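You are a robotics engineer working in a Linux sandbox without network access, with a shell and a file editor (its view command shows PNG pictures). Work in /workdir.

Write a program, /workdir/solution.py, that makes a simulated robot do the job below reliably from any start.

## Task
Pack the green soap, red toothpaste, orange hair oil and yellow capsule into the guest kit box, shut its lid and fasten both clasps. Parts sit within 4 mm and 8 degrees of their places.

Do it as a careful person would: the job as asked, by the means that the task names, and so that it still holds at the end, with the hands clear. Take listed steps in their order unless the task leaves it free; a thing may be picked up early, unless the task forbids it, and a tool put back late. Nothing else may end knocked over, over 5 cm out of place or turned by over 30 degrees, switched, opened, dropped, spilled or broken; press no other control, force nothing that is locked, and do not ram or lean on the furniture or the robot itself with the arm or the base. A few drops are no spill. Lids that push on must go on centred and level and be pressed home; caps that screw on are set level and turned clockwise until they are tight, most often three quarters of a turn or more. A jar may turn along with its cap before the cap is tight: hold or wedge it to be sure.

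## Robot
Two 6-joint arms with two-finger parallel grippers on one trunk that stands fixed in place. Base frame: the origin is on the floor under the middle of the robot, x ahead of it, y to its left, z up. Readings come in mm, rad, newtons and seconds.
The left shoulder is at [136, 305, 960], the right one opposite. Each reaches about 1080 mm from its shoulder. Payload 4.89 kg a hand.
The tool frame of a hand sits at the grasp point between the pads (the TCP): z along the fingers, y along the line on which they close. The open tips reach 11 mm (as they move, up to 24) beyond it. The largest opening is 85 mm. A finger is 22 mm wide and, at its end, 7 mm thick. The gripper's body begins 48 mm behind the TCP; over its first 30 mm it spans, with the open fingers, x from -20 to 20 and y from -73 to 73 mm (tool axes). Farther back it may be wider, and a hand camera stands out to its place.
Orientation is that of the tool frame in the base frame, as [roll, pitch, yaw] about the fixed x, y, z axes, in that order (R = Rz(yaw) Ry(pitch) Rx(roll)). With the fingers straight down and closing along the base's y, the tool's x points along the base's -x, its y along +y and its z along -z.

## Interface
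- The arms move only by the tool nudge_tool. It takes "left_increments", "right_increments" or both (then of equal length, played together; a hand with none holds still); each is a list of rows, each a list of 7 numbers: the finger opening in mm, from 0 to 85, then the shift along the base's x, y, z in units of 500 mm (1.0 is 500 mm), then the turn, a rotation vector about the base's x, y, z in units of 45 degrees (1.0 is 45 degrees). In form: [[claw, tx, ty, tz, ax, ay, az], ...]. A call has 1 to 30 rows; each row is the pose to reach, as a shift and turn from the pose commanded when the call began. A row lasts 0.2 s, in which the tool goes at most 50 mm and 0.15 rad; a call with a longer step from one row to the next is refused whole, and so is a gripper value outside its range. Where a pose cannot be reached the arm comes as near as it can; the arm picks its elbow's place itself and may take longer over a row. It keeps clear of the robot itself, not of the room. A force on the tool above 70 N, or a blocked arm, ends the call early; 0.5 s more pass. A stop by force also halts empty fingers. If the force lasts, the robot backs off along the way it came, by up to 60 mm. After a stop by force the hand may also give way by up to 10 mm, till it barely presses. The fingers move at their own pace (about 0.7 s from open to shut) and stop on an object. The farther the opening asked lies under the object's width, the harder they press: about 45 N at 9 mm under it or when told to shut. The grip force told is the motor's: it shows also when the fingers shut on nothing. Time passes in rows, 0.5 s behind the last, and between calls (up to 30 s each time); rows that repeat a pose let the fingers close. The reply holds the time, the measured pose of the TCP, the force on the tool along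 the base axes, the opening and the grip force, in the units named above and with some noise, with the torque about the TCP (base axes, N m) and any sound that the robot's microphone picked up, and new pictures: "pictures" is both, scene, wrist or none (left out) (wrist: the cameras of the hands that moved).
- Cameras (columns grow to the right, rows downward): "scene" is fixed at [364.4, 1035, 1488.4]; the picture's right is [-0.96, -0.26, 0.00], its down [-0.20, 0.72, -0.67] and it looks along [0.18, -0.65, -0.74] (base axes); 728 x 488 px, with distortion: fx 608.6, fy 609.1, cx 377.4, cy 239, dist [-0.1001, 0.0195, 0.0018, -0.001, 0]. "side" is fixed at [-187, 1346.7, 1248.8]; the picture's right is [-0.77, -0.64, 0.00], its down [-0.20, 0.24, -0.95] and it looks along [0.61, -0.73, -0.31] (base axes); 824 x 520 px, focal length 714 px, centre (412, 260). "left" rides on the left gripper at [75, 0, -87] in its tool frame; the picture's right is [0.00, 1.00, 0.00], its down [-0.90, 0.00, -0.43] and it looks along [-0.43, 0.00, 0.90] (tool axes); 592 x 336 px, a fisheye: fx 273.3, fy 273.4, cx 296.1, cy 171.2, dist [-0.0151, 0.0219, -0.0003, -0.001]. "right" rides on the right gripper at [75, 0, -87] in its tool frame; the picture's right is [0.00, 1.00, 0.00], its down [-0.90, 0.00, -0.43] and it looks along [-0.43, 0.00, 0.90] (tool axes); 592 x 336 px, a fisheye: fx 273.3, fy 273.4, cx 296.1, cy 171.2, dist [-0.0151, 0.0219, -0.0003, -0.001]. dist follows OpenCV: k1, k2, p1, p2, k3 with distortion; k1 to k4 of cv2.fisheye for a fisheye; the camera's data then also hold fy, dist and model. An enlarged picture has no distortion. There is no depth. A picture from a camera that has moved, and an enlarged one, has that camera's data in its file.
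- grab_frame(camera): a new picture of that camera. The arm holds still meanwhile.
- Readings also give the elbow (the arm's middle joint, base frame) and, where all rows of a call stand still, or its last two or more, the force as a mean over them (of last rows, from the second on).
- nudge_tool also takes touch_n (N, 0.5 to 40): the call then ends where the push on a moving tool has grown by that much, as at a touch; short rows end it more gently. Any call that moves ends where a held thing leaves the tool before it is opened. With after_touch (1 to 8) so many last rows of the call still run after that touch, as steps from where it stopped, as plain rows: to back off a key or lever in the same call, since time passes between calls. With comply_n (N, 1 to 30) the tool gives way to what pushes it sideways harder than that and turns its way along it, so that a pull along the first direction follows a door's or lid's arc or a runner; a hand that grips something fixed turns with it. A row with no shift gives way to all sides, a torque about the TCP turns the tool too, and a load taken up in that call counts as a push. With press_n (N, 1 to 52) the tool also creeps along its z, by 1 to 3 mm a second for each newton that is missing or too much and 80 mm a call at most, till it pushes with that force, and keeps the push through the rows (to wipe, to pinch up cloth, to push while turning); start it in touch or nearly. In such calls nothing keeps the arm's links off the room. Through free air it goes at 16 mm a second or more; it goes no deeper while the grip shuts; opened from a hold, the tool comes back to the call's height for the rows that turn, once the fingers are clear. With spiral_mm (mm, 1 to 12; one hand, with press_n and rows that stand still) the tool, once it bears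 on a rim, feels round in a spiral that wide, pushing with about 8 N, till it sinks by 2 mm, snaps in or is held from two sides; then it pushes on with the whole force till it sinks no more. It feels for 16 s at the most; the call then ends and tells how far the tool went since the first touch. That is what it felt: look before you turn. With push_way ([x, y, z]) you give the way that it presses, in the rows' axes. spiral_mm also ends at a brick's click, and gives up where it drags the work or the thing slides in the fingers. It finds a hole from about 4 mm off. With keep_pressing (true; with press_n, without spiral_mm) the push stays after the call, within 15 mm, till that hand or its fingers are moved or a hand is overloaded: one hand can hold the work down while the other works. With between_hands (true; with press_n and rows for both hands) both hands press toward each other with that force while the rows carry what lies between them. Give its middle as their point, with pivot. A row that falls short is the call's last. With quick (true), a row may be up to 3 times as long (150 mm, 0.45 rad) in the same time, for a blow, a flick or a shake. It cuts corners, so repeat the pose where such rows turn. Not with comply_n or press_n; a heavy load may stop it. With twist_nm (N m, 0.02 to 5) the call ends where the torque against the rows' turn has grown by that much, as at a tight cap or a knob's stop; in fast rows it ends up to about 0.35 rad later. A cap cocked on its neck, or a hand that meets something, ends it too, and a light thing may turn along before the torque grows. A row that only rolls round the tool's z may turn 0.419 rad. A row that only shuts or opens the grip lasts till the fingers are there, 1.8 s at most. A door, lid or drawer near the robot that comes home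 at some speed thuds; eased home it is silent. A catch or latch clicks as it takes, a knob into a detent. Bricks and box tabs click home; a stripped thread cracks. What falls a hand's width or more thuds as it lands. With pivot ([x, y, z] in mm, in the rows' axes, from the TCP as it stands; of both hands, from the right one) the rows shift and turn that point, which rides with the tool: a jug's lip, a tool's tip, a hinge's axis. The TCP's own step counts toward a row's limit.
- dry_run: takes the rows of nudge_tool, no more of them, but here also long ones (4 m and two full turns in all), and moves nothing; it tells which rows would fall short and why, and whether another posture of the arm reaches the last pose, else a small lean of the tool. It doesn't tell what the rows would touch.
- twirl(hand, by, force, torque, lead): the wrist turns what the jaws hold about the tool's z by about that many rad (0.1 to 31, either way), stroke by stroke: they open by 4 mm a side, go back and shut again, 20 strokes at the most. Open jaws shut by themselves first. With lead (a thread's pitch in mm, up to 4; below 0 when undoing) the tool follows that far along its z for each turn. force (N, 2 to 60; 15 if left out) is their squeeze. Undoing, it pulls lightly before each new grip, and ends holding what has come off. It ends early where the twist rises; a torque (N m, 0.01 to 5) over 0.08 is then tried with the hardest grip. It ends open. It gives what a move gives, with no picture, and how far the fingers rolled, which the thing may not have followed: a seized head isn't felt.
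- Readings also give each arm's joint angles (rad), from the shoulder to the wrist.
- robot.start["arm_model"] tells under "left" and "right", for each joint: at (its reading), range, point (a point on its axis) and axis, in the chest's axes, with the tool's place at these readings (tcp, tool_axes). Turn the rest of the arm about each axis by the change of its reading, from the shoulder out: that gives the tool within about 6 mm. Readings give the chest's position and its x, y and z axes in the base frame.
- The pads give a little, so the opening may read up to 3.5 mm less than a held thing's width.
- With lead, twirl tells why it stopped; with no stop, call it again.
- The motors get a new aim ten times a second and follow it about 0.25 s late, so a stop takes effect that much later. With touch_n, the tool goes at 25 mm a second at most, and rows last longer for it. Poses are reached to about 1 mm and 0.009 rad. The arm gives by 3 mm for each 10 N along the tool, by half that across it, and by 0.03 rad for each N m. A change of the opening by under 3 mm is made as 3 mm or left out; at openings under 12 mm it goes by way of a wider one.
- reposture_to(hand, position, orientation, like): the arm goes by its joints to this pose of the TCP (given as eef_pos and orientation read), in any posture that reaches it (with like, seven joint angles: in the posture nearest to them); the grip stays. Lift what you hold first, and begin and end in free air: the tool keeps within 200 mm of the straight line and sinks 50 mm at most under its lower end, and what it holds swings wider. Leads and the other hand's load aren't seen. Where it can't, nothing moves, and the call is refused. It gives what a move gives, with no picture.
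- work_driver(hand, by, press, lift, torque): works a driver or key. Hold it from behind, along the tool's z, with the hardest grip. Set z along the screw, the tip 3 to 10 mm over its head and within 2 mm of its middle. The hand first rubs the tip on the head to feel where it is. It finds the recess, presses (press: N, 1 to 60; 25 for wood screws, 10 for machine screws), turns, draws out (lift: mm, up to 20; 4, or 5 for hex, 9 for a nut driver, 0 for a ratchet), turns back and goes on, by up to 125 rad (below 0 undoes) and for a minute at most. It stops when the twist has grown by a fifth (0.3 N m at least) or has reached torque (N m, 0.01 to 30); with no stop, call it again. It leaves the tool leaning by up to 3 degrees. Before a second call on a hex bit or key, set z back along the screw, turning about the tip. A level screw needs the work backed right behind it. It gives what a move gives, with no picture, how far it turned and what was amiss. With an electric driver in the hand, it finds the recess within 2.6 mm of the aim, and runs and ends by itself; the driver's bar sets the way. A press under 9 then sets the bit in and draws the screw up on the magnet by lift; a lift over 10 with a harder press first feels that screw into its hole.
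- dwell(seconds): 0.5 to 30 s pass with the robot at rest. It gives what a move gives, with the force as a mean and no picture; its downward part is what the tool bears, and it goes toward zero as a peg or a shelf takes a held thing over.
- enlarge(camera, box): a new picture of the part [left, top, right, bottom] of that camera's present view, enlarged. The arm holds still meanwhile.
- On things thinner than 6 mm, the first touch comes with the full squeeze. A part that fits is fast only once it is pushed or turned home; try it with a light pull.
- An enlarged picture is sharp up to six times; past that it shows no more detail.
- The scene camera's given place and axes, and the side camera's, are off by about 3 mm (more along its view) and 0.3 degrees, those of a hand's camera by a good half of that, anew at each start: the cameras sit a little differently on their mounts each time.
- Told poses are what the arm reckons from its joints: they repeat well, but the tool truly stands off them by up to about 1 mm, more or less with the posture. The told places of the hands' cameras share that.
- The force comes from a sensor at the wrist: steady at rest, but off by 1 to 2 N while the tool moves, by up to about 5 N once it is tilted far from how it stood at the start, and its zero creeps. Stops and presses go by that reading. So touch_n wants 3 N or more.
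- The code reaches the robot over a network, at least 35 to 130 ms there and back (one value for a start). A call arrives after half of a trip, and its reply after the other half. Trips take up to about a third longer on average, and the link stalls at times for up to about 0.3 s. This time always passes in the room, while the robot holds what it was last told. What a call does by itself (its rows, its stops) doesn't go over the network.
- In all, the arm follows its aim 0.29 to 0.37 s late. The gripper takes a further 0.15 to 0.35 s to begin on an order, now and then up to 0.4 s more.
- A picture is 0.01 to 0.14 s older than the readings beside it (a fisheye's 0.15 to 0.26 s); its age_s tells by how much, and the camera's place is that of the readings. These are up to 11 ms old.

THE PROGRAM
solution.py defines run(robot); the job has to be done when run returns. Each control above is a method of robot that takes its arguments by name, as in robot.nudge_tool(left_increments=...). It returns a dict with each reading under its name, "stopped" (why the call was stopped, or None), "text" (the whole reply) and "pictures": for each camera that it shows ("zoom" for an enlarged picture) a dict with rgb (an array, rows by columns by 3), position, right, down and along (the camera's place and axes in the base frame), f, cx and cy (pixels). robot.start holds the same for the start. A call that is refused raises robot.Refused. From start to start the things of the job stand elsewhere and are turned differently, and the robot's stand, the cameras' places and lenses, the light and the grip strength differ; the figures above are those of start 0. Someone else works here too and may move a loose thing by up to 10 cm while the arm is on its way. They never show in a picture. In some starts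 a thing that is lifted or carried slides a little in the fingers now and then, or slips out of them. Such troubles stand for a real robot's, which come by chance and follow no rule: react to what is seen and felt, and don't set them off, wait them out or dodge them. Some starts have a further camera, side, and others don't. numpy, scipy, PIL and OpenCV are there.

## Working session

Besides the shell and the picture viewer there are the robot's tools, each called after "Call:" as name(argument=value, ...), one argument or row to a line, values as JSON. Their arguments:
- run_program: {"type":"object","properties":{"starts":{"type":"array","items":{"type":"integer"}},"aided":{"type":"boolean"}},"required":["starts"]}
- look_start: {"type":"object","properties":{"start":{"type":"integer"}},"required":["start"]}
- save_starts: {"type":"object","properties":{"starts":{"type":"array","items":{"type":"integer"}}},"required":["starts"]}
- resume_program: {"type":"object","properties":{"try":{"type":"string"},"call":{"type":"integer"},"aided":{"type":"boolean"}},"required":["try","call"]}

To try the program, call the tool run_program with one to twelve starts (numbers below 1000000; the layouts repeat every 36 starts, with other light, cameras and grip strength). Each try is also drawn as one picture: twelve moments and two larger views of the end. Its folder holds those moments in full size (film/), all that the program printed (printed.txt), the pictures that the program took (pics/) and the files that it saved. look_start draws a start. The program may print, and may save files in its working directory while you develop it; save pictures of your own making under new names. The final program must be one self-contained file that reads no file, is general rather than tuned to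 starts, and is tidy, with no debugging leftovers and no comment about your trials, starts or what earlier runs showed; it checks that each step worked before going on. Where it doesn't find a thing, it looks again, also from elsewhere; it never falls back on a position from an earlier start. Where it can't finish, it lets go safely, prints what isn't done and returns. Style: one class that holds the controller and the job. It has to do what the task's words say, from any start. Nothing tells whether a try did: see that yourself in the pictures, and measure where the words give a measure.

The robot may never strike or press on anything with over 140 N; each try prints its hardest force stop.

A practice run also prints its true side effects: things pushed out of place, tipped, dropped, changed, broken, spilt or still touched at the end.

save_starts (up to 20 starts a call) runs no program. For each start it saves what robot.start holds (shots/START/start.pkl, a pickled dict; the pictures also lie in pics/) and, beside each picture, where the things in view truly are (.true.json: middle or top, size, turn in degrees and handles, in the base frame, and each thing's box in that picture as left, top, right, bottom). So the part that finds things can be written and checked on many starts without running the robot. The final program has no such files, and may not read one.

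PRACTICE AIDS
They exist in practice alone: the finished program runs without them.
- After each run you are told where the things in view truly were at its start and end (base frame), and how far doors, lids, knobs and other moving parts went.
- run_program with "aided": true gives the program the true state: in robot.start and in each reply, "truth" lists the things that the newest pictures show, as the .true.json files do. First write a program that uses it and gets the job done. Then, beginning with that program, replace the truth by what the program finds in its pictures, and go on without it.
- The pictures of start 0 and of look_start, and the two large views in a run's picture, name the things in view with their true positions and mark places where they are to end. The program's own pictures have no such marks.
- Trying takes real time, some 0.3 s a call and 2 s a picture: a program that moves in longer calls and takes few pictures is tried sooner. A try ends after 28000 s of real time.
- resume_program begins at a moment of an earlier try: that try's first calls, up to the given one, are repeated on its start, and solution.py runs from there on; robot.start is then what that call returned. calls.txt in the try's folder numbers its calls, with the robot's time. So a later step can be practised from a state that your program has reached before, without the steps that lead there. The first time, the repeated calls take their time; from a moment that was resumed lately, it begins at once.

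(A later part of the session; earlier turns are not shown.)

```bash
cd /workdir && cat src/d_job.py
```

```text
    # The hand's poses at the box, in its frame; each function gives the ways to choose from

    def swing_ways(self, clasp, start, end, fold):
        """The lid is moved by a clasp pinched edge to edge.

        Up to half open the hand stays nearly upright and the clasp turns on its pin.
        Beyond that the hand turns with the lid and just lifts the box, which would tip otherwise.
        """
        upper = clasp == CLASPS[1]
        slope = np.radians(fold - 90 + start)
        outward = np.array([0, -np.cos(slope), np.sin(slope)])
        ways = []
        for extra, flip in product((0, 8, -8) if upper else (0,), (90, -90)):
            def hand(angle):
                return spin(x=105 + extra - angle if upper else 5 - angle / 6.5) @ spin(z=flip) @ DOWN
            pinch = 16 * outward + 4 * hand(start)[:3, 2] if slope < 0.6 else 9 * outward
            grasp = shift(*pinch @ hand(start)[:3, :3] - (0, 0, tip_reach(11)))
            poses = []
            for part in np.sin(np.linspace(0, np.pi / 2, 30)):
                angle = start + (end - start) * part
                lift = upper * (2 if end > start else 1) * min(1, 6 * part, 5.7 - 6 * part)
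                poses.append(shift(*apply(lid_pose(angle), (clasp, -48, 37)) + (0, 0, lift)) @ hand(angle) @ grasp)
            ways.append(np.array(poses))
        return ways

    def fasten_ways(self, clasp):
        """One fingertip rests on the lid while the other stands before the clasp."""
        pose = shift(clasp, 4, LID_TOP) @ spin(x=20) @ DOWN @ shift(0, -69 / 2, -tip_reach(69))
        return [np.array([shift(z=55) @ pose, pose]) @ spin(z=flip) for flip in (0, 180)]

    def push_ways(self, start):
        """The capsule is pushed into its corner, cradled between the edges of the two fingers."""
        place = np.array(ITEMS["capsule"].place[:2])
        way = unit(place - start)
        heading = np.degrees(np.arctan2(way[1], way[0]))
        spots = [(*start - 33 * way, 50), (*start - 33 * way, 8), (*place - 28 * way, 8)]
        return [np.array([shift(*spot) @ spin(z=heading + flip) @ DOWN @ shift(z=-tip_reach(22)) for spot in spots])
                for flip in (0, 180)]

    def grasp(self, name, heading, along=0.0, pitch=0.0, roll=0.0):
        """The tool's pose in the frame of an item that it holds."""
        item = ITEMS[name]
        along += item.middle * np.cos(np.radians(heading))
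        height = item.tips + 11 * np.sin(np.radians(abs(pitch))) * (item.tips < 8)
        return (spin(z=heading) @ shift(along, 0, height) @ spin(y=pitch) @ spin(x=roll) @ DOWN
                @ shift(z=-tip_reach(item.jaws[2])))

    def release_poses(self, name):
        """The item's poses in the box as it is let go; only the bottle has a right way round."""
        item = ITEMS[name]
        return [shift(*item.release) @ spin(z=item.heading + flip) for flip in ((0,) if name == "hair oil" else (0, 180))]

    def headings(self, name):
        return range(0, 360, 30 if name == "capsule" else 180)

    def packing_grasp(self, name, pose, box, lid):
        """The best upright grasp that leads straight into the box: (room, grasp, release pose)."""
        width = ITEMS[name].jaws[0]
        fixed = self.fixed_blocks(self.packer)
        blocks = fixed + self.box_blocks(box, lid) + self.item_blocks(name)
        pairs = list(product([self.grasp(name, heading) for heading in self.headings(name)], self.release_poses(name)))
        takes = np.array([pose @ grasp for grasp, _ in pairs])
        gives = np.array([box @ release @ grasp for grasp, release in pairs])
        rooms = np.min([self.room(lift @ poses, width, near, self.packer)
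                        for lift in (shift(), shift(z=50)) for poses, near in ((takes, blocks), (gives, fixed))], axis=0)
        turns = abs(self.posture(self.packer, takes).roll - self.posture(self.packer, gives).roll)
        best = np.argmax(np.minimum(rooms, 10) - turns / 100)
        return (rooms[best], *pairs[best])

    def work_room(self, hand, box, ways):
        """The room of this hand in the tightest of its tasks at a box that stands there."""
        blocks = self.fixed_blocks(hand)
        least = np.inf
        for options in ways:
            least = min(least, self.roomiest([box @ poses for poses in options], 50, blocks, hand)[1])
            if least < 0:
                break
        return least

    def choose_station(self):
        """Choose the hand that packs, and the nearest place for the box where it has room to."""
        ways = [self.fasten_ways(clasp) for clasp in CLASPS]
        ways += [self.swing_ways(CLASPS[1], HALF_OPEN, OPEN + 4, 95), self.swing_ways(CLASPS[0], 0, HALF_OPEN, 95),
                 self.push_ways(np.array(ITEMS["capsule"].release[:2]))]
        ways += [[np.array([shift(z=z) @ self.release_poses(name)[0] @ self.grasp(name, flip) for z in (0, 60)])
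                  for flip in (0, 180)] for name in ITEMS]
        spots = np.array([self.box[:2, 3]] + [pose[:2, 3] for pose in self.items.values()])
        drawback = {hand: 60 * (norm(spots - self.shoulder[hand][:2], axis=1) > 940).sum() + 40 * (hand != self.packer)
                    for hand in HANDS}
        inland = self.inland()
        outline = list(product((-76, 76), (-70, 50), (0,)))
        for hand, distance in sorted(product(HANDS, (0, 15, 30, 45, 70, 100, 130, 160, 200)),
                                     key=lambda option: drawback[option[0]] + option[1]):
            stations = [shift(*distance * spin(z=angle)[:3, 0]) @ self.box for angle in range(0, 360, 20)]
            stations = [box for box in stations if inland[self.cell(box[:2, 3])] > 85
                        and apply(inv(self.leaflet) @ box, outline)[:, 1].max() < -15] if distance else [self.box]
            rooms = [self.work_room(hand, box, ways) for box in stations]
            if rooms and max(rooms) > (7 if distance else 3):
                self.packer = hand
                return stations[np.argmax(rooms)]
        raise RuntimeError("the box is out of reach")

    # Handling things

    def take(self, name, plan):
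        """Pick an item up by the grasp that plan() gives for the place where it is last seen."""
        approach, squeeze, expected, _ = ITEMS[name].jaws
        for _ in range(4):
            self.travel(shift(z=50) @ self.items[name] @ plan(), approach)
            if not self.see_item(name):
                self.search_item(name)
                continue
            grasp = plan()
            target = self.items[name] @ grasp
            offset, rotation = between(self.tool(), target)
            if norm(offset[:2]) < 15 and norm(rotation) < 20:
                break
        else:
            raise RuntimeError(f"the {name} is not where it was seen")
        self.move(shift(z=45) @ target, shift(z=28) @ target, step=20)
        self.lower(target)
        self.jaws(squeeze)
        if abs(self.width() - expected) > 3.5:
            self.jaws(approach)
            raise RuntimeError(f"the fingers did not get the {name}")
        self.held = Record(name=name, pose=inv(grasp))
        self.rise(max(5, TABLE + CARRY - self.items[name][2, 3]))

    def release(self):
        """Let the held item go and draw the fingers out."""
        name = self.held.name
        self.items[name], self.held = self.tool() @ self.held.pose, None
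        self.jaws(ITEMS[name].jaws[3])
        self.rise(50)

    def loose_grasps(self, name):
        """Grasps that serve to move an item about the table, the plainest first."""
        options = product(self.headings(name), (0,) if name == "capsule" else (0, -14, 14),
                          (0, -10, 10, -20, 20), (0, -6, 6))
        return [self.grasp(name, *option) for option in sorted(options, key=lambda option: norm(option[1:]))]

    def relocate(self, name, station):
        """Move an item to a free spot from which it can be packed."""
        width = ITEMS[name].jaws[0]
        grasps = np.array(self.loose_grasps(name))

        def rooms(hand):
            blocks = self.fixed_blocks(hand) + self.box_blocks(self.box, self.lid) + self.item_blocks(name)
            return np.min([self.room(shift(z=z) @ self.items[name] @ grasps, width, blocks, hand) for z in (0, 50)], 0)

        def plan():
            if rooms(self.hand).max() < -3:
                raise RuntimeError(f"the fingers have no room at the {name}")
            return grasps[np.argmax(np.minimum(rooms(self.hand), 6))]

        self.use(max(HANDS, key=lambda hand: min(rooms(hand).max(), 3) + (hand == self.packer)))
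        self.take(name, plan)
        self.put_aside(station)

    def put_aside(self, station):
        """Set the held item down on the nearest spot that is clear of the work at the box."""
        name, grasp = self.held.name, inv(self.held.pose)
        here = self.tool() @ self.held.pose
        front = apply(station, (0, -60, 0))[:2]
        inland = self.inland()
        spots = [here[:2, 3] + step for step in product(range(-400, 401, 25), repeat=2)]
        spots = [(spot, turn) for spot in spots if inland[self.cell(spot)] > 75 for turn in (0, 50, -50)]
        spots.sort(key=lambda spot: norm(spot[0] - here[:2, 3]) + 0.7 * norm(spot[0] - front) + abs(spot[1]))
        poses = np.array([on_table(*spot, yaw_of(here) + turn) for spot, turn in spots])
        blocks = self.all_blocks(name) + self.track_blocks(station)
        rooms = np.min([self.room(shift(z=z) @ poses @ grasp, ITEMS[name].jaws[0], blocks, load=self.held)
                        for z in (0, 50)], axis=0)
        for pose in poses[rooms > 18]:
            if self.packing_grasp(name, pose, station, OPEN)[0] > 9:
                self.travel(shift(z=CARRY) @ pose @ grasp)
                self.feel(shift(z=-1) @ pose @ grasp, 4, 5)
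                return self.release()
        raise RuntimeError(f"there is no free spot for the {name}")

    def track_blocks(self, station):
        """The ground that the box covers on its way to its station."""
        offset = station[:3, 3] - self.box[:3, 3]
        return [(shift(*offset * part) @ self.box, (-76, -52, 0), (76, 50, 42)) for part in np.linspace(0, 1, 6)]

    def drag(self, spot, offset, width, turn=0.0):
        """Press both fingertips lightly on a surface and slide it; they stand along the x axis of spot."""
        end = shift(*offset) @ spot @ spin(z=turn)
        ways = [np.array([shift(z=35) @ spot, spot, end]) @ spin(z=flip) @ spin(y=pitch) @ DOWN
                @ shift(z=-tip_reach(width)) for pitch in (0, 12, -12) for flip in (90, -90)]
        index, room = self.roomiest(ways, width, self.fixed_blocks())
        if room < -4:
            raise RuntimeError("there is no room to slide it")
        above, start, end = ways[index]
        self.travel(above, width)
        self.lower(shift(z=6) @ start)
        if not self.feel(shift(z=-5) @ start, 1, 3):
            raise RuntimeError("the fingertips found nothing to slide")
        pressed = shift(z=-1.5) @ self.tool()
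        self.move(pressed, end @ inv(start) @ pressed, step=max(1, min(8, norm(offset) / 6)), turn=1.5, hold=1)
        self.rise(40)

    def slide_box(self, station):
        """Slide the shut box to another place on the table."""
        for _ in range(3):
            before = self.box[:2, 3]
            if norm(station[:2, 3] - before) < 5:
                return
            self.drag(self.box @ shift(0, 8, LID_TOP), station[:2, 3] - before, 70)
            self.set_box(shift(*station[:2, 3] - before) @ self.box)
            self.inspect_box()
            self.slid += self.box[:2, 3] - before
        raise RuntimeError("the box does not slide")

    def approach_box(self, pose, width):
        """Go to a pose in the box's frame, and see from there that the box has not moved."""
        for _ in range(4):
            self.travel(self.box @ pose, width)
            if not self.see_box():
                self.inspect_box()
            elif norm(between(self.tool(), self.box @ pose)[0]) < 6:
                return
        raise RuntimeError("the box is not where it was seen")

    def swing(self, clasp, end):
        """Take the lid by a clasp and swing it to an angle."""
        start, upper = self.lid, clasp == CLASPS[1]
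        poses = self.choose(self.swing_ways(clasp, start, end, self.folds[clasp]), 30, "swing the lid")
        self.approach_box(shift(z=45) @ poses[0], 30)
        poses = self.box @ poses
        self.move(shift(z=35) @ poses[0], poses[0], step=12)
        self.jaws(7 if upper else 11)
        if not 11.8 < self.width() < 15:
            raise RuntimeError("the fingers did not get the clasp")
        self.move(*poses[1:])
        self.lid = end
        if not upper:
            self.folds[clasp] = np.clip(self.folds[clasp] - (end - start) * 5.5 / 6.5, 25, 95)
        self.jaws(30)
        self.rise(45)
        self.inspect_box()

    def pack(self, name):
        """Carry an item from the table into the box."""
        chosen = Record()

        def plan():
            room, grasp, chosen.release = self.packing_grasp(name, self.items[name], self.box, self.lid)
            if room < 0:
                raise RuntimeError(f"the {name} has to be moved first")
            return grasp

        if self.packing_grasp(name, self.items[name], self.box, self.lid)[0] < 0:
            self.relocate(name, self.box)
            self.use(self.packer)
        self.take(name, plan)
        hover, inside = (shift(*(*ITEMS[name].entry, z) - chosen.release[:3, 3]) @ chosen.release
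                         for z in (CARRY, RIM - 4))
        self.approach_box(hover @ inv(self.held.pose), None)
        hover, inside, release = self.box @ [hover, inside, chosen.release] @ inv(self.held.pose)
        self.move(hover, hold=1)
        self.lower(inside)
        self.move(shift(z=inside[2, 3] - release[2, 3]) @ release, step=1.5)
        self.lower(release, slack=3)
        self.release()

    def error(self, name):
        """How far an item lies from its place, in the box's axes, and how far it is turned."""
        pose = inv(self.box) @ self.items[name]
        turn = 0 if name == "capsule" else wrap(yaw_of(pose), 360 / len(self.release_poses(name)))
        return pose[:3, 3] - ITEMS[name].place, turn

    def in_place(self, name, slack):
        offset, turn = self.error(name)
        return norm(offset) < slack and np.hypot(turn, tilt_of(self.items[name])) < 2 * slack

    def in_box(self, name):
        return (abs(apply(inv(self.box), self.items[name][:3, 3])[:2]) < (76, 48)).all()

    def adjust(self, name):
        """Bring an item that lies in the box to its place."""
        offset, turn = self.error(name)
        if name == "capsule" and offset[:2].max() < 0.5:
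            poses = self.choose(self.push_ways(offset[:2] + ITEMS[name].place[:2]), 22, "push the capsule")
            self.approach_box(poses[0], 22)
            above, start, end = self.box @ poses
            self.move(above)
            self.lower(start)
            self.move(end, step=3, hold=1)
            self.move(shift(*4 * unit(start[:3, 3] - end[:3, 3])) @ end)
            self.rise(45)
        else:
            length, _, height = ITEMS[name].size
            spot = self.items[name] @ shift(-15 * (name == "hair oil"), 0, height)
            self.drag(spot, -self.box[:2, :2] @ offset[:2], 36 if length > 60 else 0, -turn)
        self.items[name] = shift(*-self.box[:3, :3] @ offset) @ self.items[name] @ spin(z=-turn)

    def fasten(self, clasp):
        """Press the lid home with one finger and snap the clasp shut with the other."""
        above, pose = self.choose(self.fasten_ways(clasp), 69, "fasten the clasp")
        self.approach_box(above, 69)
        pose = self.box @ pose
        self.move(self.box @ above, shift(z=29) @ pose)
        self.move(shift(z=5) @ pose, step=3)
        if not self.feel(shift(z=-6) @ pose, 1, 4):
            raise RuntimeError("the finger did not find the lid")
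        self.follow([shift(z=-7.5) @ self.tool()], step=1, hold=2)
        for width, inward in ((63, 2.6), (59, 1.7), (55, 1.7)):
            self.follow([shift(*inward * self.box[:3, 1]) @ self.tool()], grip=width, step=1, hold=3)
            clicked = "click" in self.readings["text"]
            if clicked:
                break
        self.follow([shift(z=12) @ self.tool()], grip=70, step=3, hold=1)
        self.rise(50)
        self.folds[clasp] = 0.0 if clicked else 30.0

    # The job

    def prepare(self):
        """Put the box where a hand can work at it, and clear what it or its lid would block."""
        self.choose_station()
        self.use(self.packer)
        self.calibrate()
        station = self.choose_station()
        for name in ITEMS:
            length, breadth, _ = ITEMS[name].size
            outline = list(product(np.linspace(-length / 2, length / 2, 7), (-breadth / 2, breadth / 2), (5,)))
            points = [(apply(inv(pose) @ self.items[name], outline), np.array(low), np.array(high))
                      for pose, low, high in self.track_blocks(station)[1:]]
            in_track = any(((local > low - 10) & (local < high + 10)).all(1).any() for local, low, high in points)
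            if in_track or self.packing_grasp(name, self.items[name], station, OPEN + 3)[0] < 4:
                self.relocate(name, station)
        self.use(self.packer)
        self.calibrate()
        self.slide_box(station)

    def open_lid(self):
        for _ in range(5):
            if self.lid > OPEN - 5:
                return
            self.swing(*((CLASPS[0], HALF_OPEN) if self.lid < HALF_OPEN - 10 else (CLASPS[1], OPEN)))
        raise RuntimeError("the lid does not open")

    def fill(self):
        """Pack the items in order, and look after each move at all that lie in the box."""
        moves = dict.fromkeys(ITEMS, 0)
        while True:
            self.open_lid()
            last = max([0] + [index for index, name in enumerate(ITEMS) if self.in_box(name)])
            amiss = [name for index, name in enumerate(ITEMS)
                     if not self.in_place(name, 2.0 if index >= last and moves[name] < 4 else 3.4)]
            self.undone = [f"packing the {name}" for name in amiss] + self.undone[-2:]
            if not amiss:
                return
            name = amiss[0]
            moves[name] += 1
            if moves[name] > 6:
                raise RuntimeError(f"the {name} does not go into its place")
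            (self.adjust if self.in_box(name) else self.pack)(name)
            self.inspect_box()

    def shut_lid(self):
        for _ in range(5):
            if self.lid < 8:
                self.undone.remove("shutting the lid")
                return
            self.swing(*((CLASPS[1], HALF_OPEN) if self.lid > HALF_OPEN + 12 else (CLASPS[0], 0.0)))
        raise RuntimeError("the lid does not shut")

    def fasten_clasps(self):
        for clasp in CLASPS:
            if self.folds[clasp] > 12:
                self.fasten(clasp)
        self.inspect_box()
        for clasp in CLASPS:
            self.inspect_clasp(clasp)
        if max(self.folds.values()) > 12:
            raise RuntimeError("a clasp is still open")
        self.undone.remove("fastening the clasps")

    def restore_box(self):
        if norm(self.slid) > 20:
            self.slide_box(shift(*-self.slid) @ self.box)

    def let_go(self):
        """After a mishap: set down what is still held, open the fingers and draw them clear."""
        if self.held:
            name = self.held.name
            below = self.tool() @ self.held.pose
            self.items[name] = on_table(*below[:2, 3], yaw_of(below))
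            if self.width() > ITEMS[name].jaws[1] + 1:
                try:
                    self.rise(max(1, TABLE + CARRY - below[2, 3]))
                    return self.put_aside(self.box)
                except RuntimeError:
                    below = self.tool() @ self.held.pose
                    self.follow([shift(z=TABLE - below[2, 3]) @ self.tool()], step=5, touch_n=4)
            self.held = None
        self.jaws(min(85, self.width() + 8))
        self.follow([shift(z=np.clip(TABLE + CRUISE - self.tool()[2, 3], 0, 60)) @ self.tool()], step=15)

    def attempt(self, stage, tries):
        """Carry out a stage; after a mishap let go, look again and take it up from what is seen."""
        for count in range(tries):
            try:
                if count and stage != self.survey:
                    self.review()
                return stage()
            except (RuntimeError, self.robot.Refused) as trouble:
                print(f"{stage.__name__}: {trouble}")
                self.let_go()
        raise RuntimeError(f"{stage.__name__} failed {tries} times")

    def run(self):
        try:
            for self.hand in reversed(HANDS):
                self.park()
            for stage, tries in ((self.survey, 2), (self.prepare, 6), (self.open_lid, 4), (self.fill, 10),
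                                 (self.shut_lid, 4), (self.fasten_clasps, 5), (self.restore_box, 2)):
                self.attempt(stage, tries)
        except (RuntimeError, self.robot.Refused) as trouble:
            print(f"Stopped: {trouble}.")
        try:
            self.park()
        except (RuntimeError, self.robot.Refused) as trouble:
            print(f"The hand stays over the table: {trouble}.")
        print("Not done: " + ", ".join(self.undone) + "." if self.undone else "The guest kit is packed and fastened.")


def run(robot):
    GuestKitPacker(robot).run()
```

```bash
cd /workdir && cat src/c_see.py src/c_fit.py
```

```text
    # Pictures

    def camera_pose(self, picture):
        pose = shift(*picture["position"])
        pose[:3, :3] = np.transpose([picture["right"], picture["down"], picture["along"]])
        return pose

    def look(self, camera, points=None, with_leaflet=False):
        """A new view, enlarged to hold these points. The leaflet's pictures of the items are left out of it."""
        lens = self.cameras[camera]
        size = np.array(lens["rgb"].shape[1::-1])
        low, high = np.zeros(2), size
        if points is not None:
            pose = self.tool(camera) @ self.mount[camera] if camera in HANDS else self.camera_pose(lens)
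            local = apply(inv(pose), points)
            angle = np.arctan2(norm(local[:, :2], axis=1), local[:, 2])
            radius = np.minimum(angle, 0.9) if camera in HANDS else np.tan(np.minimum(angle, 1.2))
            pixels = unit(local[:, :2]) * radius[:, None] * lens["f"] + (lens["cx"], lens["cy"])
            low = np.clip(pixels.min(0), 0, size - 100)
            high = np.clip(pixels.max(0), low + 100, size)
        reply = self.robot.enlarge(camera=camera, box=[int(value) for value in (*low, *high)])
        view = self.view_of(camera, reply["pictures"]["zoom"])
        if not with_leaflet:
            self.hide(view, apply(self.leaflet @ spin(x=60), corners((-215, 215), range(8, 330, 20), (0,))))
        return view

    def view_of(self, camera, picture):
        """A picture with its camera, its colours, and the mask of what the robot does not hide."""
        rgb = np.asarray(picture["rgb"], np.float32)
        view = Record(pose=self.camera_pose(picture) @ self.mount_error.get(camera, np.eye(4)), f=picture["f"],
                      centre=np.array([picture["cx"], picture["cy"]]) - 0.5, rgb=rgb,
                      free=np.ones(rgb.shape[:2], np.uint8))
        for hand in HANDS:
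            if hand == camera:
                self.hide_fingers(view, hand)
            elif camera not in HANDS:
                centres, radii = self.spheres(hand, self.tool(hand)[None], 85)
                for centre, radius in zip(centres[0], radii):
                    self.hide(view, centre + 0.8 * radius * corners(*[(-1, 1)] * 3))
        self.set_colours(view, 1 if self.leaflet is None else self.balance(camera, view))
        return view

    def balance(self, camera, view):
        """The gains that undo a camera's colour cast, from the view that showed it the most bare table."""
        points = apply(self.leaflet, corners(range(-400, 281, 10), range(-340, -10, 10), (0,)))
        if self.box is not None:
            points = points[norm(points - self.box[:3, 3], axis=1) > 95]
        pixels = project(view, apply(inv(view.pose), points))
        pixels = pixels[sample(view.free, pixels) > 0]
        if len(pixels) > self.gains[camera][0]:
            gains = TABLE_COLOUR / (np.median(sample(view.rgb, pixels), axis=0) + 0.1)
            self.gains[camera] = len(pixels), np.clip(gains / gains[1], 0.7, 1.4)
        return self.gains[camera][1]

    def set_colours(self, view, gains):
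        rgb = view.rgb * np.float32(gains)
        hue, view.saturation, view.value = cv2.split(cv2.cvtColor(cv2.GaussianBlur(rgb, (0, 0), 0.7), cv2.COLOR_RGB2HSV))
        view.hue, view.white = wrap(hue - 120) + 120, np.log(rgb.min(2) + 25)

    def hide(self, view, points):
        """Mark the hull of these points as a part of the view that tells nothing."""
        local = apply(inv(view.pose), points)
        local = local[local[:, 2] > 5]
        if len(local) > 2:
            cv2.fillConvexPoly(view.free, cv2.convexHull(project(view, local).round().astype(np.int32)), 0)

    def hide_fingers(self, view, hand):
        half = self.readings[f"{hand}_width"] / 2
        tip = tip_reach(2 * half)
        pad = ((half - 0.5, tip + 1), (half + 9, tip + 1), (half + 17, tip - 10), (half + 20, tip - 36),
               (half - 0.5, tip - 38))
        links = ((half + 2, tip - 34), (half + 34, tip - 40), (half + 42, tip - 55), (70, -72), (8, -72))
        palm = ((0, -62), (45, -62), (45, -85), (0, -85))
        for side, (section, depth) in product((1, -1), ((pad, 12), (links, 19), (palm, 24))):
            self.hide(view, apply(self.tool(hand), [(x, side * y, z) for y, z in section for x in (-depth, depth)]))

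    def hide_item(self, view, name, pose):
        length, breadth, height = ITEMS[name].size
        lines = [outline(length / 2 + 1, breadth / 2 + 1, 24 if name == "capsule" else 1, z)[:, 0] for z in (2, height - 2)]
        self.hide(view, apply(pose, np.vstack(lines)))

    def ground(self, view, mask, height):
        """The points at a height over the table that the marked pixels show."""
        rays = np.c_[(np.c_[columns, rows] - view.centre) / view.f, np.ones(len(rows))] @ view.pose[:3, :3].T
        rays = rays[rays[:, 2] < -0.1]
        return view.pose[:3, 3] + rays * (TABLE + height - view.pose[2, 3]) / rays[:, 2:]

    def scale(self, view, point):
        """Pixels per mm at a point."""
        return view.f / max(80, apply(inv(view.pose), point)[2])

    def colour(self, view, name):
        """How much each pixel has the colour of an item, from 0 to 1."""
        item = ITEMS[name]
        inside = np.minimum(view.hue - item.hue[0], item.hue[1] - view.hue)
        return ramp(inside, 4) * ramp(view.saturation - item.saturation, 0.16) * ramp(view.value - 14, 10) * view.free

    def blue(self, view):
        inside = np.minimum(view.hue - 165, 255 - view.hue)
        return ramp(inside, 10) * ramp(view.saturation - 0.08, 0.06) * ramp(view.value - 50, 20) * view.free

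    def ridges(self, view, point, blur):
        """Thin white lines near a point, widened by blur (mm); clutter counts against itself."""
        scale = self.scale(view, point)
        size = 2 * int(max(2, 2.5 * scale)) + 1
        lines = cv2.morphologyEx(cv2.GaussianBlur(view.white, (0, 0), 0.7), cv2.MORPH_TOPHAT, np.ones((size, size)))
        lines = np.clip((lines - 0.03) / 0.12, 0, 1) * view.free
        return cv2.GaussianBlur(lines, (0, 0), blur * scale) - 0.7 * cv2.blur(lines, (3 * size, 3 * size))

    def best_pose(self, view, layers, spots, yaws):
        """Of upright poses at these spots, the one whose points lie best on the layers (image, points, weight)."""
        camera = inv(view.pose)
        origins = apply(camera, spots).astype(np.float32)[:, None]
        scores = np.zeros((len(yaws), len(spots)))
        for (index, yaw), (image, points, weight) in product(enumerate(yaws), layers):
            turned = (points @ (camera @ spin(z=yaw))[:3, :3].T).astype(np.float32)
            scores[index] += weight * sample(image, project(view, origins + turned)).mean(1)
        turn, spot = np.unravel_index(np.argmax(scores), scores.shape)
        return shift(*spots[spot]) @ spin(z=yaws[turn]), scores.max()

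    def thinned(self, points, step):
        """One spot on the table's level for each grid cell that holds a point, the fullest cells first."""
        cells, counts = np.unique((points[:, :2] / step).round(), axis=0, return_counts=True)
        cells = cells[np.argsort(-counts)[:8000]]
        return np.c_[cells * step, np.full(len(cells), TABLE)]
    # Fitting models to edges

    def match_edges(self, part, state, reach):
        """Seek the edge of each segment of a part up to reach mm to either side."""
        view = part.view
        local = apply(part.pose(state), part.segments)
        ends = project(view, local)
        scale = view.f / np.maximum(local[..., 2].mean(1), 20)
        normals = unit(ends[:, 1] - ends[:, 0])[:, ::-1] * (1, -1)
        normals *= np.sign(((ends[:, 0] - ends.mean((0, 1))) * normals).sum())
        grain = max(0.2, 0.3 / np.median(scale))
        offsets = np.arange(-int(reach / grain) - 10, int(reach / grain) + 11) * grain
        across = offsets[:, None] * (normals * scale[:, None])[:, None]
        lines = [across + (ends[:, :1] * share + ends[:, 1:] * (1 - share)) for share in (0.2, 0.5, 0.8)]
        profile = ndimage.gaussian_filter1d(sum(sample(part.image, line) for line in lines) / 3, 2.0, axis=1)
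        if part.ridge:
            strength = profile - np.maximum(np.roll(profile, 8, 1), np.roll(profile, -8, 1))
            strength = np.where(profile >= ndimage.maximum_filter1d(profile, 7, axis=1) - 0.03, strength, 0) / 0.08
        else:
            strength = (np.roll(profile, 3, 1) - np.roll(profile, -3, 1)) / 0.25
        free = ndimage.minimum_filter1d(sample(view.free, lines[1]), 13, axis=1) > 0
        strength = np.where(free & (abs(offsets) <= reach), strength, 0)
        peaks = (strength >= ndimage.maximum_filter1d(strength, 9, axis=1)) & (strength > 1)
        best = np.argmax(peaks * np.minimum(strength, 3) / (1 + 2 * (offsets / reach) ** 2), axis=1)
        found = peaks.any(1)
        return Record(part=part, points=part.segments.mean(1)[found], normals=(normals / scale[:, None])[found],
                      pixels=lines[1][np.arange(len(best)), best][found], visible=free[:, len(offsets) // 2].sum())

    def fit(self, parts, spread, reaches=(5, 3, 2, 1.2), state=None):
        """Least squares on edges. parts(state) lists what is to be seen, spread is the prior of the state.

        Returns the state, its uncertainty and the share of the visible segments that lie on an edge.
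        """
        spread = np.array(spread, float)
        state = np.zeros(len(spread)) if state is None else np.array(state, float)
        for reach in reaches:
            matches = [self.match_edges(part, state, reach) for part in parts(state)]

            def misses(trial):
                return np.concatenate([((project(m.part.view, apply(m.part.pose(trial), m.points)) - m.pixels)
                                        * m.normals).sum(1) for m in matches])

            for tolerance in reach * np.array([1, 0.5, 0.3, 0.3]):
                miss = misses(state)
                slopes = np.stack([(misses(state + step) - miss) / 0.01 for step in 0.01 * np.eye(len(state))], 1)
                weighted = slopes.T / (1 + (miss / tolerance) ** 2) ** 2
                information = weighted @ slopes + np.diag(spread ** -2)
                state = state - np.linalg.solve(information, weighted @ miss + state / spread ** 2)
        share = (abs(misses(state)) < reach / 2).sum() / max(20, sum(m.visible for m in matches))
        return Record(state=state, doubt=np.sqrt(np.diag(inv(information))), share=share)
```

```bash
cd /workdir && cat src/c_things.py
```

```text
    # The leaflet and the table

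    def match_leaflet(self, view):
        """The leaflet's pose by the items pictured on it, starting from the largest toothpaste; or None."""
        spots = self.thinned(self.ground(view, self.colour(view, "toothpaste") * (view.value > 70) > 0.7, 37), 8)
        if not len(spots):
            return None
        foot = shift(-119, -21.5)
        sheet = foot @ spin(x=60)
        paper = ramp(view.white - np.log(125), 0.3) * (1 - self.blue(view))
        layers = [(cv2.GaussianBlur(self.colour(view, name), (0, 0), 1),
                   apply(sheet, np.pad(marks, ((0, 0), (0, 1)))), 1) for name, marks in LEAFLET_MARKS.items()]
        layers += [(paper, apply(sheet, corners(range(-190, 200, 38), (16, 245), (0,))), 1),
                   (self.blue(view), corners(range(-310, 80, 38), (-36,), (0,)), 1)]
        pose, _ = self.best_pose(view, layers, spots, np.arange(0, 360, 3))
        pose, score = self.best_pose(view, layers, grid(pose[:3, 3], 12, 2), yaw_of(pose) + np.arange(-4, 4.5, 0.5))
        return pose @ foot if score > 3.2 else None

    def find_leaflet(self, view):
        """The view's colour cast is not known yet, so a warm and a cool one are tried as well."""
        for warmth in (1, 1.15, 0.9, 1.3):
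            self.set_colours(view, (1 / warmth, 1, warmth))
            self.leaflet = self.match_leaflet(view)
            if self.leaflet is not None:
                return self.fit_leaflet([view], (14, 8, 5))

    def fit_leaflet(self, views, reaches):
        """Set the leaflet by the edges of its white sheet."""
        start = self.leaflet
        edges = apply(spin(x=60) @ shift(y=157), outline(210, 150.5, 1, 0, 12))
        parts = [Record(view=view, image=view.white, ridge=False, segments=edges,
                        pose=lambda state, view=view: inv(view.pose) @ nudged(start, state)) for view in views]
        self.leaflet = nudged(start, self.fit(lambda _: parts, (2, 2, 0.5), reaches).state)

    def map_table(self, view):
        """Add the blue top that this view shows before the leaflet to the map of the table."""
        rows, columns = np.indices(self.table_map.shape)
        points = np.stack([10 * columns + 5, 10 * rows - 1195, np.full(rows.shape, TABLE)], -1)
        along, behind, _ = np.moveaxis(apply(inv(self.leaflet), points), -1, 0)
        stand = (abs(along) < 210) & (behind > -25) & (behind < 190)
        blue = sample(self.blue(view), project(view, apply(inv(view.pose), points))) > 0.6
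        labels, _ = ndimage.label(ndimage.binary_opening(blue & (behind < 190)) | stand | self.table_map)
        top = labels == labels[stand].max(initial=-1)
        self.table_map |= ndimage.binary_fill_holes(ndimage.binary_closing(top, iterations=9))

    def cell(self, spots):
        """The index of a spot, or of many, in the map of the table."""
        cells = np.clip(np.asarray(spots)[..., 1::-1] / 10 + (120, 0), 0, np.array(self.table_map.shape) - 1)
        return tuple(cells.astype(int).T)

    def before_leaflet(self, points):
        """Those of the points that are over the table near the leaflet."""
        return points[self.table_map[self.cell(points)] & (norm(points - self.leaflet[:3, 3], axis=1) < 700)]

    def inland(self):
        """For each cell of the map, its distance from the table's edge."""
        return 10 * ndimage.distance_transform_edt(self.table_map)

    # The box

    def box_points(self, margin):
        """Points round the box and its lid, for framing a picture."""
        body = corners((-76 - margin, 76 + margin), (-50 - margin, 50 + margin), (0, 32))
        lid = apply(lid_pose(self.lid), corners((-76 - margin / 2, 76 + margin / 2), (-72,), (41,)))
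        return apply(self.box, body if self.held else np.vstack([body, lid]))

    def box_parts(self, view, pose):
        """The lines to fit; pose(state) is the box in the camera's frame. A shut lid's edges blur with the rim."""
        beneath = Record(**{**vars(view), "free": view.free.copy()})
        for name in filter(self.in_box, self.items):
            self.hide_item(beneath, name, self.items[name])
        lines = ((beneath, BODY_LINES[0]), (view, LID_LINES[0] if self.lid < 1 else BODY_LINES[1]))
        return [Record(view=seen, image=view.white, ridge=True, pose=pose, segments=outline(*line))
                for seen, line in lines]

    def match_box(self, view, spots, yaws, blur):
        """The pose among these at which the box's lines lie best on white ones, and how well they do."""
        body = np.vstack([outline(*line, 6 * blur)[:, 0] for line in BODY_LINES])
        lid = np.vstack([outline(*line, 6 * blur)[:, 0] for line in LID_LINES[:2]])
        image = self.ridges(view, spots.mean(0), blur)
        return self.best_pose(view, [(image, body, 1), (image, apply(lid_pose(self.lid), lid), 1 if self.lid < 1 else 0.3)],
                              spots, yaws)

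    def clasp_contrast(self, view, box, distances, height):
        """How much whiter than its surroundings each clasp is at these distances before the box's middle."""
        points = corners(CLASPS, distances, (-3, 3, -13, 13))
        points = np.c_[points[:, 0] + points[:, 2], -points[:, 1], np.full(len(points), height)]
        white = sample(view.white, project(view, apply(inv(view.pose) @ box, points))).reshape(2, -1, 4)
        return white[..., :2].mean(2) - white[..., 2:].mean(2)

    def find_box(self, view):
        """The box's pose as a view from afar shows it, or None."""
        middle = apply(self.leaflet, (0, -150, 0))
        size = int(70 * self.scale(view, middle))
        density = cv2.blur(np.maximum(self.ridges(view, middle, 2), 0) * (view.saturation < 0.3), (size, size))
        spots = self.thinned(self.before_leaflet(self.ground(view, density > 0.02, 25)), 5)
        if not len(spots):
            return None
        pose, _ = self.match_box(view, spots, np.arange(0, 180 if self.lid < 1 else 360, 4), 2.5)
        pose, score = self.match_box(view, grid(pose[:3, 3], 12, 1.5), yaw_of(pose) + np.arange(-6, 7), 1.2)
        if score < (0.42 if self.lid < 1 else 0.25):
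            return None
        ways = [pose, pose @ spin(z=180)]
        if self.box is not None:
            return min(ways, key=lambda way: abs(wrap(yaw_of(way) - yaw_of(self.box))))
        return self.clasps_first([view], pose)

    def clasps_first(self, views, pose):
        """Of the two ways round, the one that has the open clasps at the front."""
        return max((pose, pose @ spin(z=180)),
                   key=lambda way: sum(self.clasp_contrast(view, way, (56, 60, 64), 39).mean() for view in views))

    def fit_box(self, view, starts):
        """The box's exact pose near one of these rough ones, or None if its lines are not there."""
        best, most = None, 0.4
        for start in starts:
            parts = self.box_parts(view, lambda state: inv(view.pose) @ nudged(start, state))
            result = self.fit(lambda _: parts, (5, 5, 3), (3, 2, 1.2) if self.hand in self.mount_error else (4, 3, 2.5))
            if result.share > most and result.doubt.max() < 0.7:
                best, most = nudged(start, result.state), result.share
        return best

    def locate_box(self, view, reach, turn):
        """Find the box near where it was last seen; returns whether it is there."""
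        def matched(pose, span, step, turns, blur):
            return self.match_box(view, grid(pose[:3, 3], span, step), yaw_of(pose) + turns, blur)[0]

        rough = matched(self.box, reach, 4, np.arange(-turn, turn + 1, 3), 2)
        pose = self.fit_box(view, [self.box] + [matched(near, 6, 1.5, np.arange(-3, 4), 1) for near in (self.box, rough)])
        if pose is not None:
            self.set_box(pose)
        return pose is not None

    def set_box(self, pose):
        """The box has moved to this pose, and what lies in it with it."""
        for name in self.items:
            if self.in_box(name):
                self.items[name] = pose @ inv(self.box) @ self.items[name]
        self.box = pose

    def measure_lid(self, view):
        """Take the lid's angle from the lines that the body does not explain; in doubt it stays as it is."""
        camera = inv(view.pose) @ self.box
        image = self.ridges(view, self.box[:3, 3], 0.8)
        body = [project(view, apply(camera, outline(*line)[:, 0])).round().astype(np.int32) for line in BODY_LINES]
        cv2.polylines(image, body, True, 0, int(4 * self.scale(view, self.box[:3, 3])) + 1)
        lines = np.vstack([outline(*line)[:, 0] for line in LID_LINES + LID_LINES[:1]])
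        angles = np.arange(0, 171, 0.5)
        scores = sample(image, project(view, np.array([apply(camera @ lid_pose(a), lines) for a in angles]))).mean(1)
        best = np.argmax(scores * np.where(abs(angles - self.lid) < 6, 1.5, 1))
        if scores[best] > 0.1:
            self.lid = angles[best] * (angles[best] > 2.5)

    # The items

    def item_parts(self, name, view, start):
        """parts(state) for an item's coloured silhouette; the state is how far it lies from a pose."""
        hull = coloured_hull(name)
        size = 2 * int(1.3 * self.scale(view, start[:3, 3])) + 1
        image = cv2.morphologyEx(self.colour(view, name), cv2.MORPH_CLOSE, np.ones((size, size)))

        def pose(state):
            return inv(view.pose) @ nudged(start, state)

        label = Record(view=view, image=1 - image, ridge=False, pose=pose,
                       segments=outline(24, 10.2, 0.5, 15.2, 2.5) - (18.8, 0, 0))

        def parts(state):
            pixels = project(view, apply(pose(state), hull)).astype(np.float32)
            ring = hull[cv2.convexHull(pixels, returnPoints=False).ravel()]
            silhouette = Record(view=view, image=image, ridge=False, segments=segments(ring, 2.5), pose=pose)
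            return [silhouette, label] if name == "hair oil" else [silhouette]

        return parts

    def match_item(self, view, name, spots, yaws):
        """The pose among these that has the item's colour inside and none round it, and how well it does."""
        length, breadth, height = ITEMS[name].size
        if name == "hair oil":
            inside = np.vstack([corners((-48, -44, 14, 18), (-7, 0, 7), (12,)), corners((24, 29), (0,), (11,))])
        else:
            inset = 9 if name == "capsule" else 5
            inside = outline(length / 2 - inset, breadth / 2 - inset, 15 if name == "capsule" else 1, 11, 8)[:, 0]
        ray = view.pose[:3, 3] - spots.mean(0)
        margin = 5 + 0.4 * height * norm(ray[:2]) / ray[2]
        ring = outline(length / 2 + margin, breadth / 2 + margin, 29 if name == "capsule" else 5, height / 2, 10)[:, 0]
        image = cv2.GaussianBlur(self.colour(view, name), (0, 0), 1.5 * self.scale(view, spots.mean(0)))
        return self.best_pose(view, [(image, inside, 1), (image, ring, -1.5)], spots, yaws)

    def find_item(self, view, name):
        """The item's pose wherever on the table a view shows it, or None."""
        spots = self.thinned(self.before_leaflet(self.ground(view, self.colour(view, name) > 0.6, 11)), 3)
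        if not len(spots):
            return None
        if name == "hair oil":
            spots = self.thinned((spots[:, None] + grid(np.zeros(3), 14, 7)).reshape(-1, 3), 3)
        pose, score = self.match_item(view, name, spots, np.arange(0, 1 if name == "capsule" else 360, 6))
        return pose if score > 0.4 else None

    def fit_item(self, view, name, start, share):
        """The exact pose of an item that lies flat near a rough one, or None if too little of its outline is there."""
        result = self.fit(self.item_parts(name, view, start), (5, 5, 0.01 if name == "capsule" else 5), (6, 4, 2.5, 2))
        return nudged(start, result.state) if result.share > share and result.doubt[:2].max() < 1 else None

    def locate_item(self, view, name):
        """Find an item near where it was last known; returns whether it is there."""
        known = self.items[name]
        known = shift(z=ITEMS[name].place[2] * self.in_box(name)) @ on_table(*known[:2, 3], yaw_of(known))
        if name == "soap" and self.in_box(name) and self.in_box("hair oil"):
            pose = self.fit_item(view, name, known, 0.6)
            self.items[name] = known if pose is None else pose
            return True
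        turns = np.zeros(1) if name == "capsule" else np.r_[-24:25:3, 156:205:3]
        start, score = self.match_item(view, name, grid(known[:3, 3], 26, 2), yaw_of(known) + turns)
        pose = self.fit_item(view, name, start, 0.4) if score > 0.35 else None
        if pose is not None:
            self.items[name] = pose
            self.hide_item(view, name, pose)
        return pose is not None

    # Looking

    def look_from(self, spot, heading=None, height=CRUISE, back=20):
        """Bring the hand's camera over a spot, turned as near to a heading as there is room for."""
        if heading is None:
            heading = yaw_of(self.tool() @ DOWN)
        sideways = np.cross(unit((spot - self.shoulder[self.hand]) * (1, 1, 0)), (0, 0, 1))
        poses = [shift(*spot[:2], TABLE) @ spin(*sideways * lean) @ spin(z=heading + turn) @ shift(back, 0, height) @ DOWN
                 for turn in (0, 30, -30, 60, -60, 90, -90, 135, -135, 180) for lean in (0, 8, -8, 16, 25)]
        rooms = self.room(poses, 85, self.all_blocks())
        self.travel(poses[np.argmax(np.minimum(rooms, 10))], None if self.held else 85)

    def overviews(self):
        """Views of the whole table from the fixed cameras, then from the raised hands."""
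        for camera in ("scene", "side"):
            if camera in self.cameras:
                if self.leaflet is None:
                    self.find_leaflet(self.look(camera, with_leaflet=True))
                if self.leaflet is not None:
                    yield self.look(camera, apply(self.leaflet, corners((-480, 380), (-400, 60), (0,))))
        working = self.hand
        for (lean, turn), self.hand in product(((25, 45), (25, 0), (10, -45), (10, 90), (40, 30)), HANDS):
            rest = self.tool()
            inward = -np.sign(self.shoulder[self.hand][1])
            self.follow([shift(*rest[:3, 3]) @ spin(z=turn * inward) @ spin(y=-lean) @ DOWN], hold=2)
            field = apply(self.tool(), corners((-80, 150), (-380, 380), (350,)))
            if self.leaflet is None:
                self.find_leaflet(self.look(self.hand, field, with_leaflet=True))
            view = None if self.leaflet is None else self.look(self.hand, field)
            self.follow([rest])
            self.hand = working
            if view:
                yield view

    def survey(self, wanted=("box", *ITEMS)):
        """With the arms out of the way, look from one place after another till these things are found."""
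        missing = list(wanted)
        if not missing:
            return
        self.park()
        for view in self.overviews():
            self.map_table(view)
            for name in list(missing):
                pose = self.find_box(view) if name == "box" else self.find_item(view, name)
                if pose is None:
                    continue
                missing.remove(name)
                if name != "box":
                    self.items[name] = pose
                elif self.box is None:
                    self.box = pose
                else:
                    self.set_box(pose)
            if not missing:
                return
        raise RuntimeError("not found: " + ", ".join(missing))

    def see_item(self, name):
        """Find an item from just above it; returns whether it is there."""
        length, breadth, height = ITEMS[name].size
        field = corners((-length / 2 - 30, length / 2 + 30), (-breadth / 2 - 30, breadth / 2 + 30), (0, height))
        return self.locate_item(self.look(self.hand, apply(self.items[name], field)), name)

    def search_item(self, name):
        """Look for an item round the place where it was last known, then on the whole table."""
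        spot = self.items[name][:3, 3]
        self.look_from(spot, height=260)
        pose = self.find_item(self.look(self.hand, grid(spot, 170, 170)), name)
        if pose is None:
            self.survey([name])
        else:
            self.items[name] = pose

    def see_load(self, view):
        """Learn how far the held item has slid along the fingers; more than a little is a failure."""
        name, start = self.held.name, self.tool() @ self.held.pose
        spread = (6, 6, 0.01, 3) if name == "capsule" else (6, 1, 1, 3, 0.01, 5)
        result = self.fit(self.item_parts(name, view, start), spread, (9, 5, 3, 2))
        if result.share < 0.4 or abs(result.state[3:]).max() > 6 or norm(result.state[:2]) > 8:
            raise RuntimeError(f"the {name} has slid in the fingers")
        if norm(result.state[:2]) > 2.5:
            self.held.pose = nudged(self.held.pose, result.state[:2])

    def see_box(self):
        """Whether the box is where it was, seen from where the hand is."""
        view = self.look(self.hand, self.box_points(12))
        if self.held:
            self.see_load(view)
            self.hide_item(view, self.held.name, self.tool() @ self.held.pose)
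        pose = self.fit_box(view, [self.box])
        return pose is not None and norm(between(self.box, pose)) < 2.5

    def view_box(self, heading=None, height=CRUISE):
        """A view of the box from above; a box that is not there is looked for."""
        for _ in range(3):
            self.look_from(apply(self.box, (0, 50 * (20 < self.lid < 100), 0)), heading, height)
            view = self.look(self.hand, self.box_points(25))
            if self.locate_box(view, 28, 9):
                return view
            self.look_from(self.box[:3, 3], height=280)
            if not self.locate_box(self.look(self.hand, grid(self.box[:3, 3], 190, 190)), 120, 45):
                self.survey(["box"])
        raise RuntimeError("the box was not found")

    def inspect_box(self):
        """Look at the box, at its lid and, if that is open, at what lies in it."""
        view = self.view_box()
        self.measure_lid(view)
        for name in reversed(ITEMS):
            if self.lid > 100 and self.in_box(name) and not self.held and not self.locate_item(view, name):
                self.search_item(name)

    def inspect_clasp(self, clasp):
        """Seen from right above, an open clasp stands out from the front wall and a fastened one does not."""
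        spot = apply(self.box, (clasp, -52, 25))
        self.look_from(spot, height=150, back=62)
        contrast = self.clasp_contrast(self.look(self.hand, grid(spot, 45, 90)), self.box, (55, 56, 64), 25)
        *near, far = contrast[CLASPS.index(clasp)]
        self.folds[clasp] = 0.0 if np.mean(near) < 0.12 else 30.0 if far < 0.12 else 95.0

    def review(self):
        """After a mishap, look again at the items on the table and at the box."""
        self.survey([name for name in ITEMS if not self.in_box(name)])
        self.use(self.packer)
        self.inspect_box()

    def calibrate(self):
        """Learn how the hand's camera sits on its mount, from three views of the box; they also place the leaflet."""
        if self.hand in self.mount_error:
            return
        views, leaflet_views = [], []
        azimuth = self.posture(self.hand, np.array([self.box @ DOWN])).azimuth[0]
        for turn, height in ((0, 230), (90, 130), (-90, 160)):
            views.append(self.view_box(azimuth + turn, height))
            foot = apply(self.leaflet, corners((-220, 0, 220), (-20, 60), (0, 100)))
            leaflet_views.append(self.look(self.hand, foot, with_leaflet=True))
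        box = self.clasps_first(views, self.box)
        parts = [part for view in views for part in self.box_parts(
            view, lambda state, view=view: inv(nudged(view.pose, state[3:])) @ nudged(box, state[:3]))]
        result = self.fit(lambda _: parts, (9, 9, 5, 5, 5, 0.5, 7, 0.5, 0.5), (8, 6, 4, 3, 2, 1.2, 1.2))
        if result.share < 0.55:
            raise RuntimeError("the views of the box do not agree")
        self.box, self.mount_error[self.hand] = nudged(box, result.state[:3]), nudged(np.eye(4), result.state[3:])
        self.fit_leaflet(leaflet_views, (22, 14, 8, 5))
```

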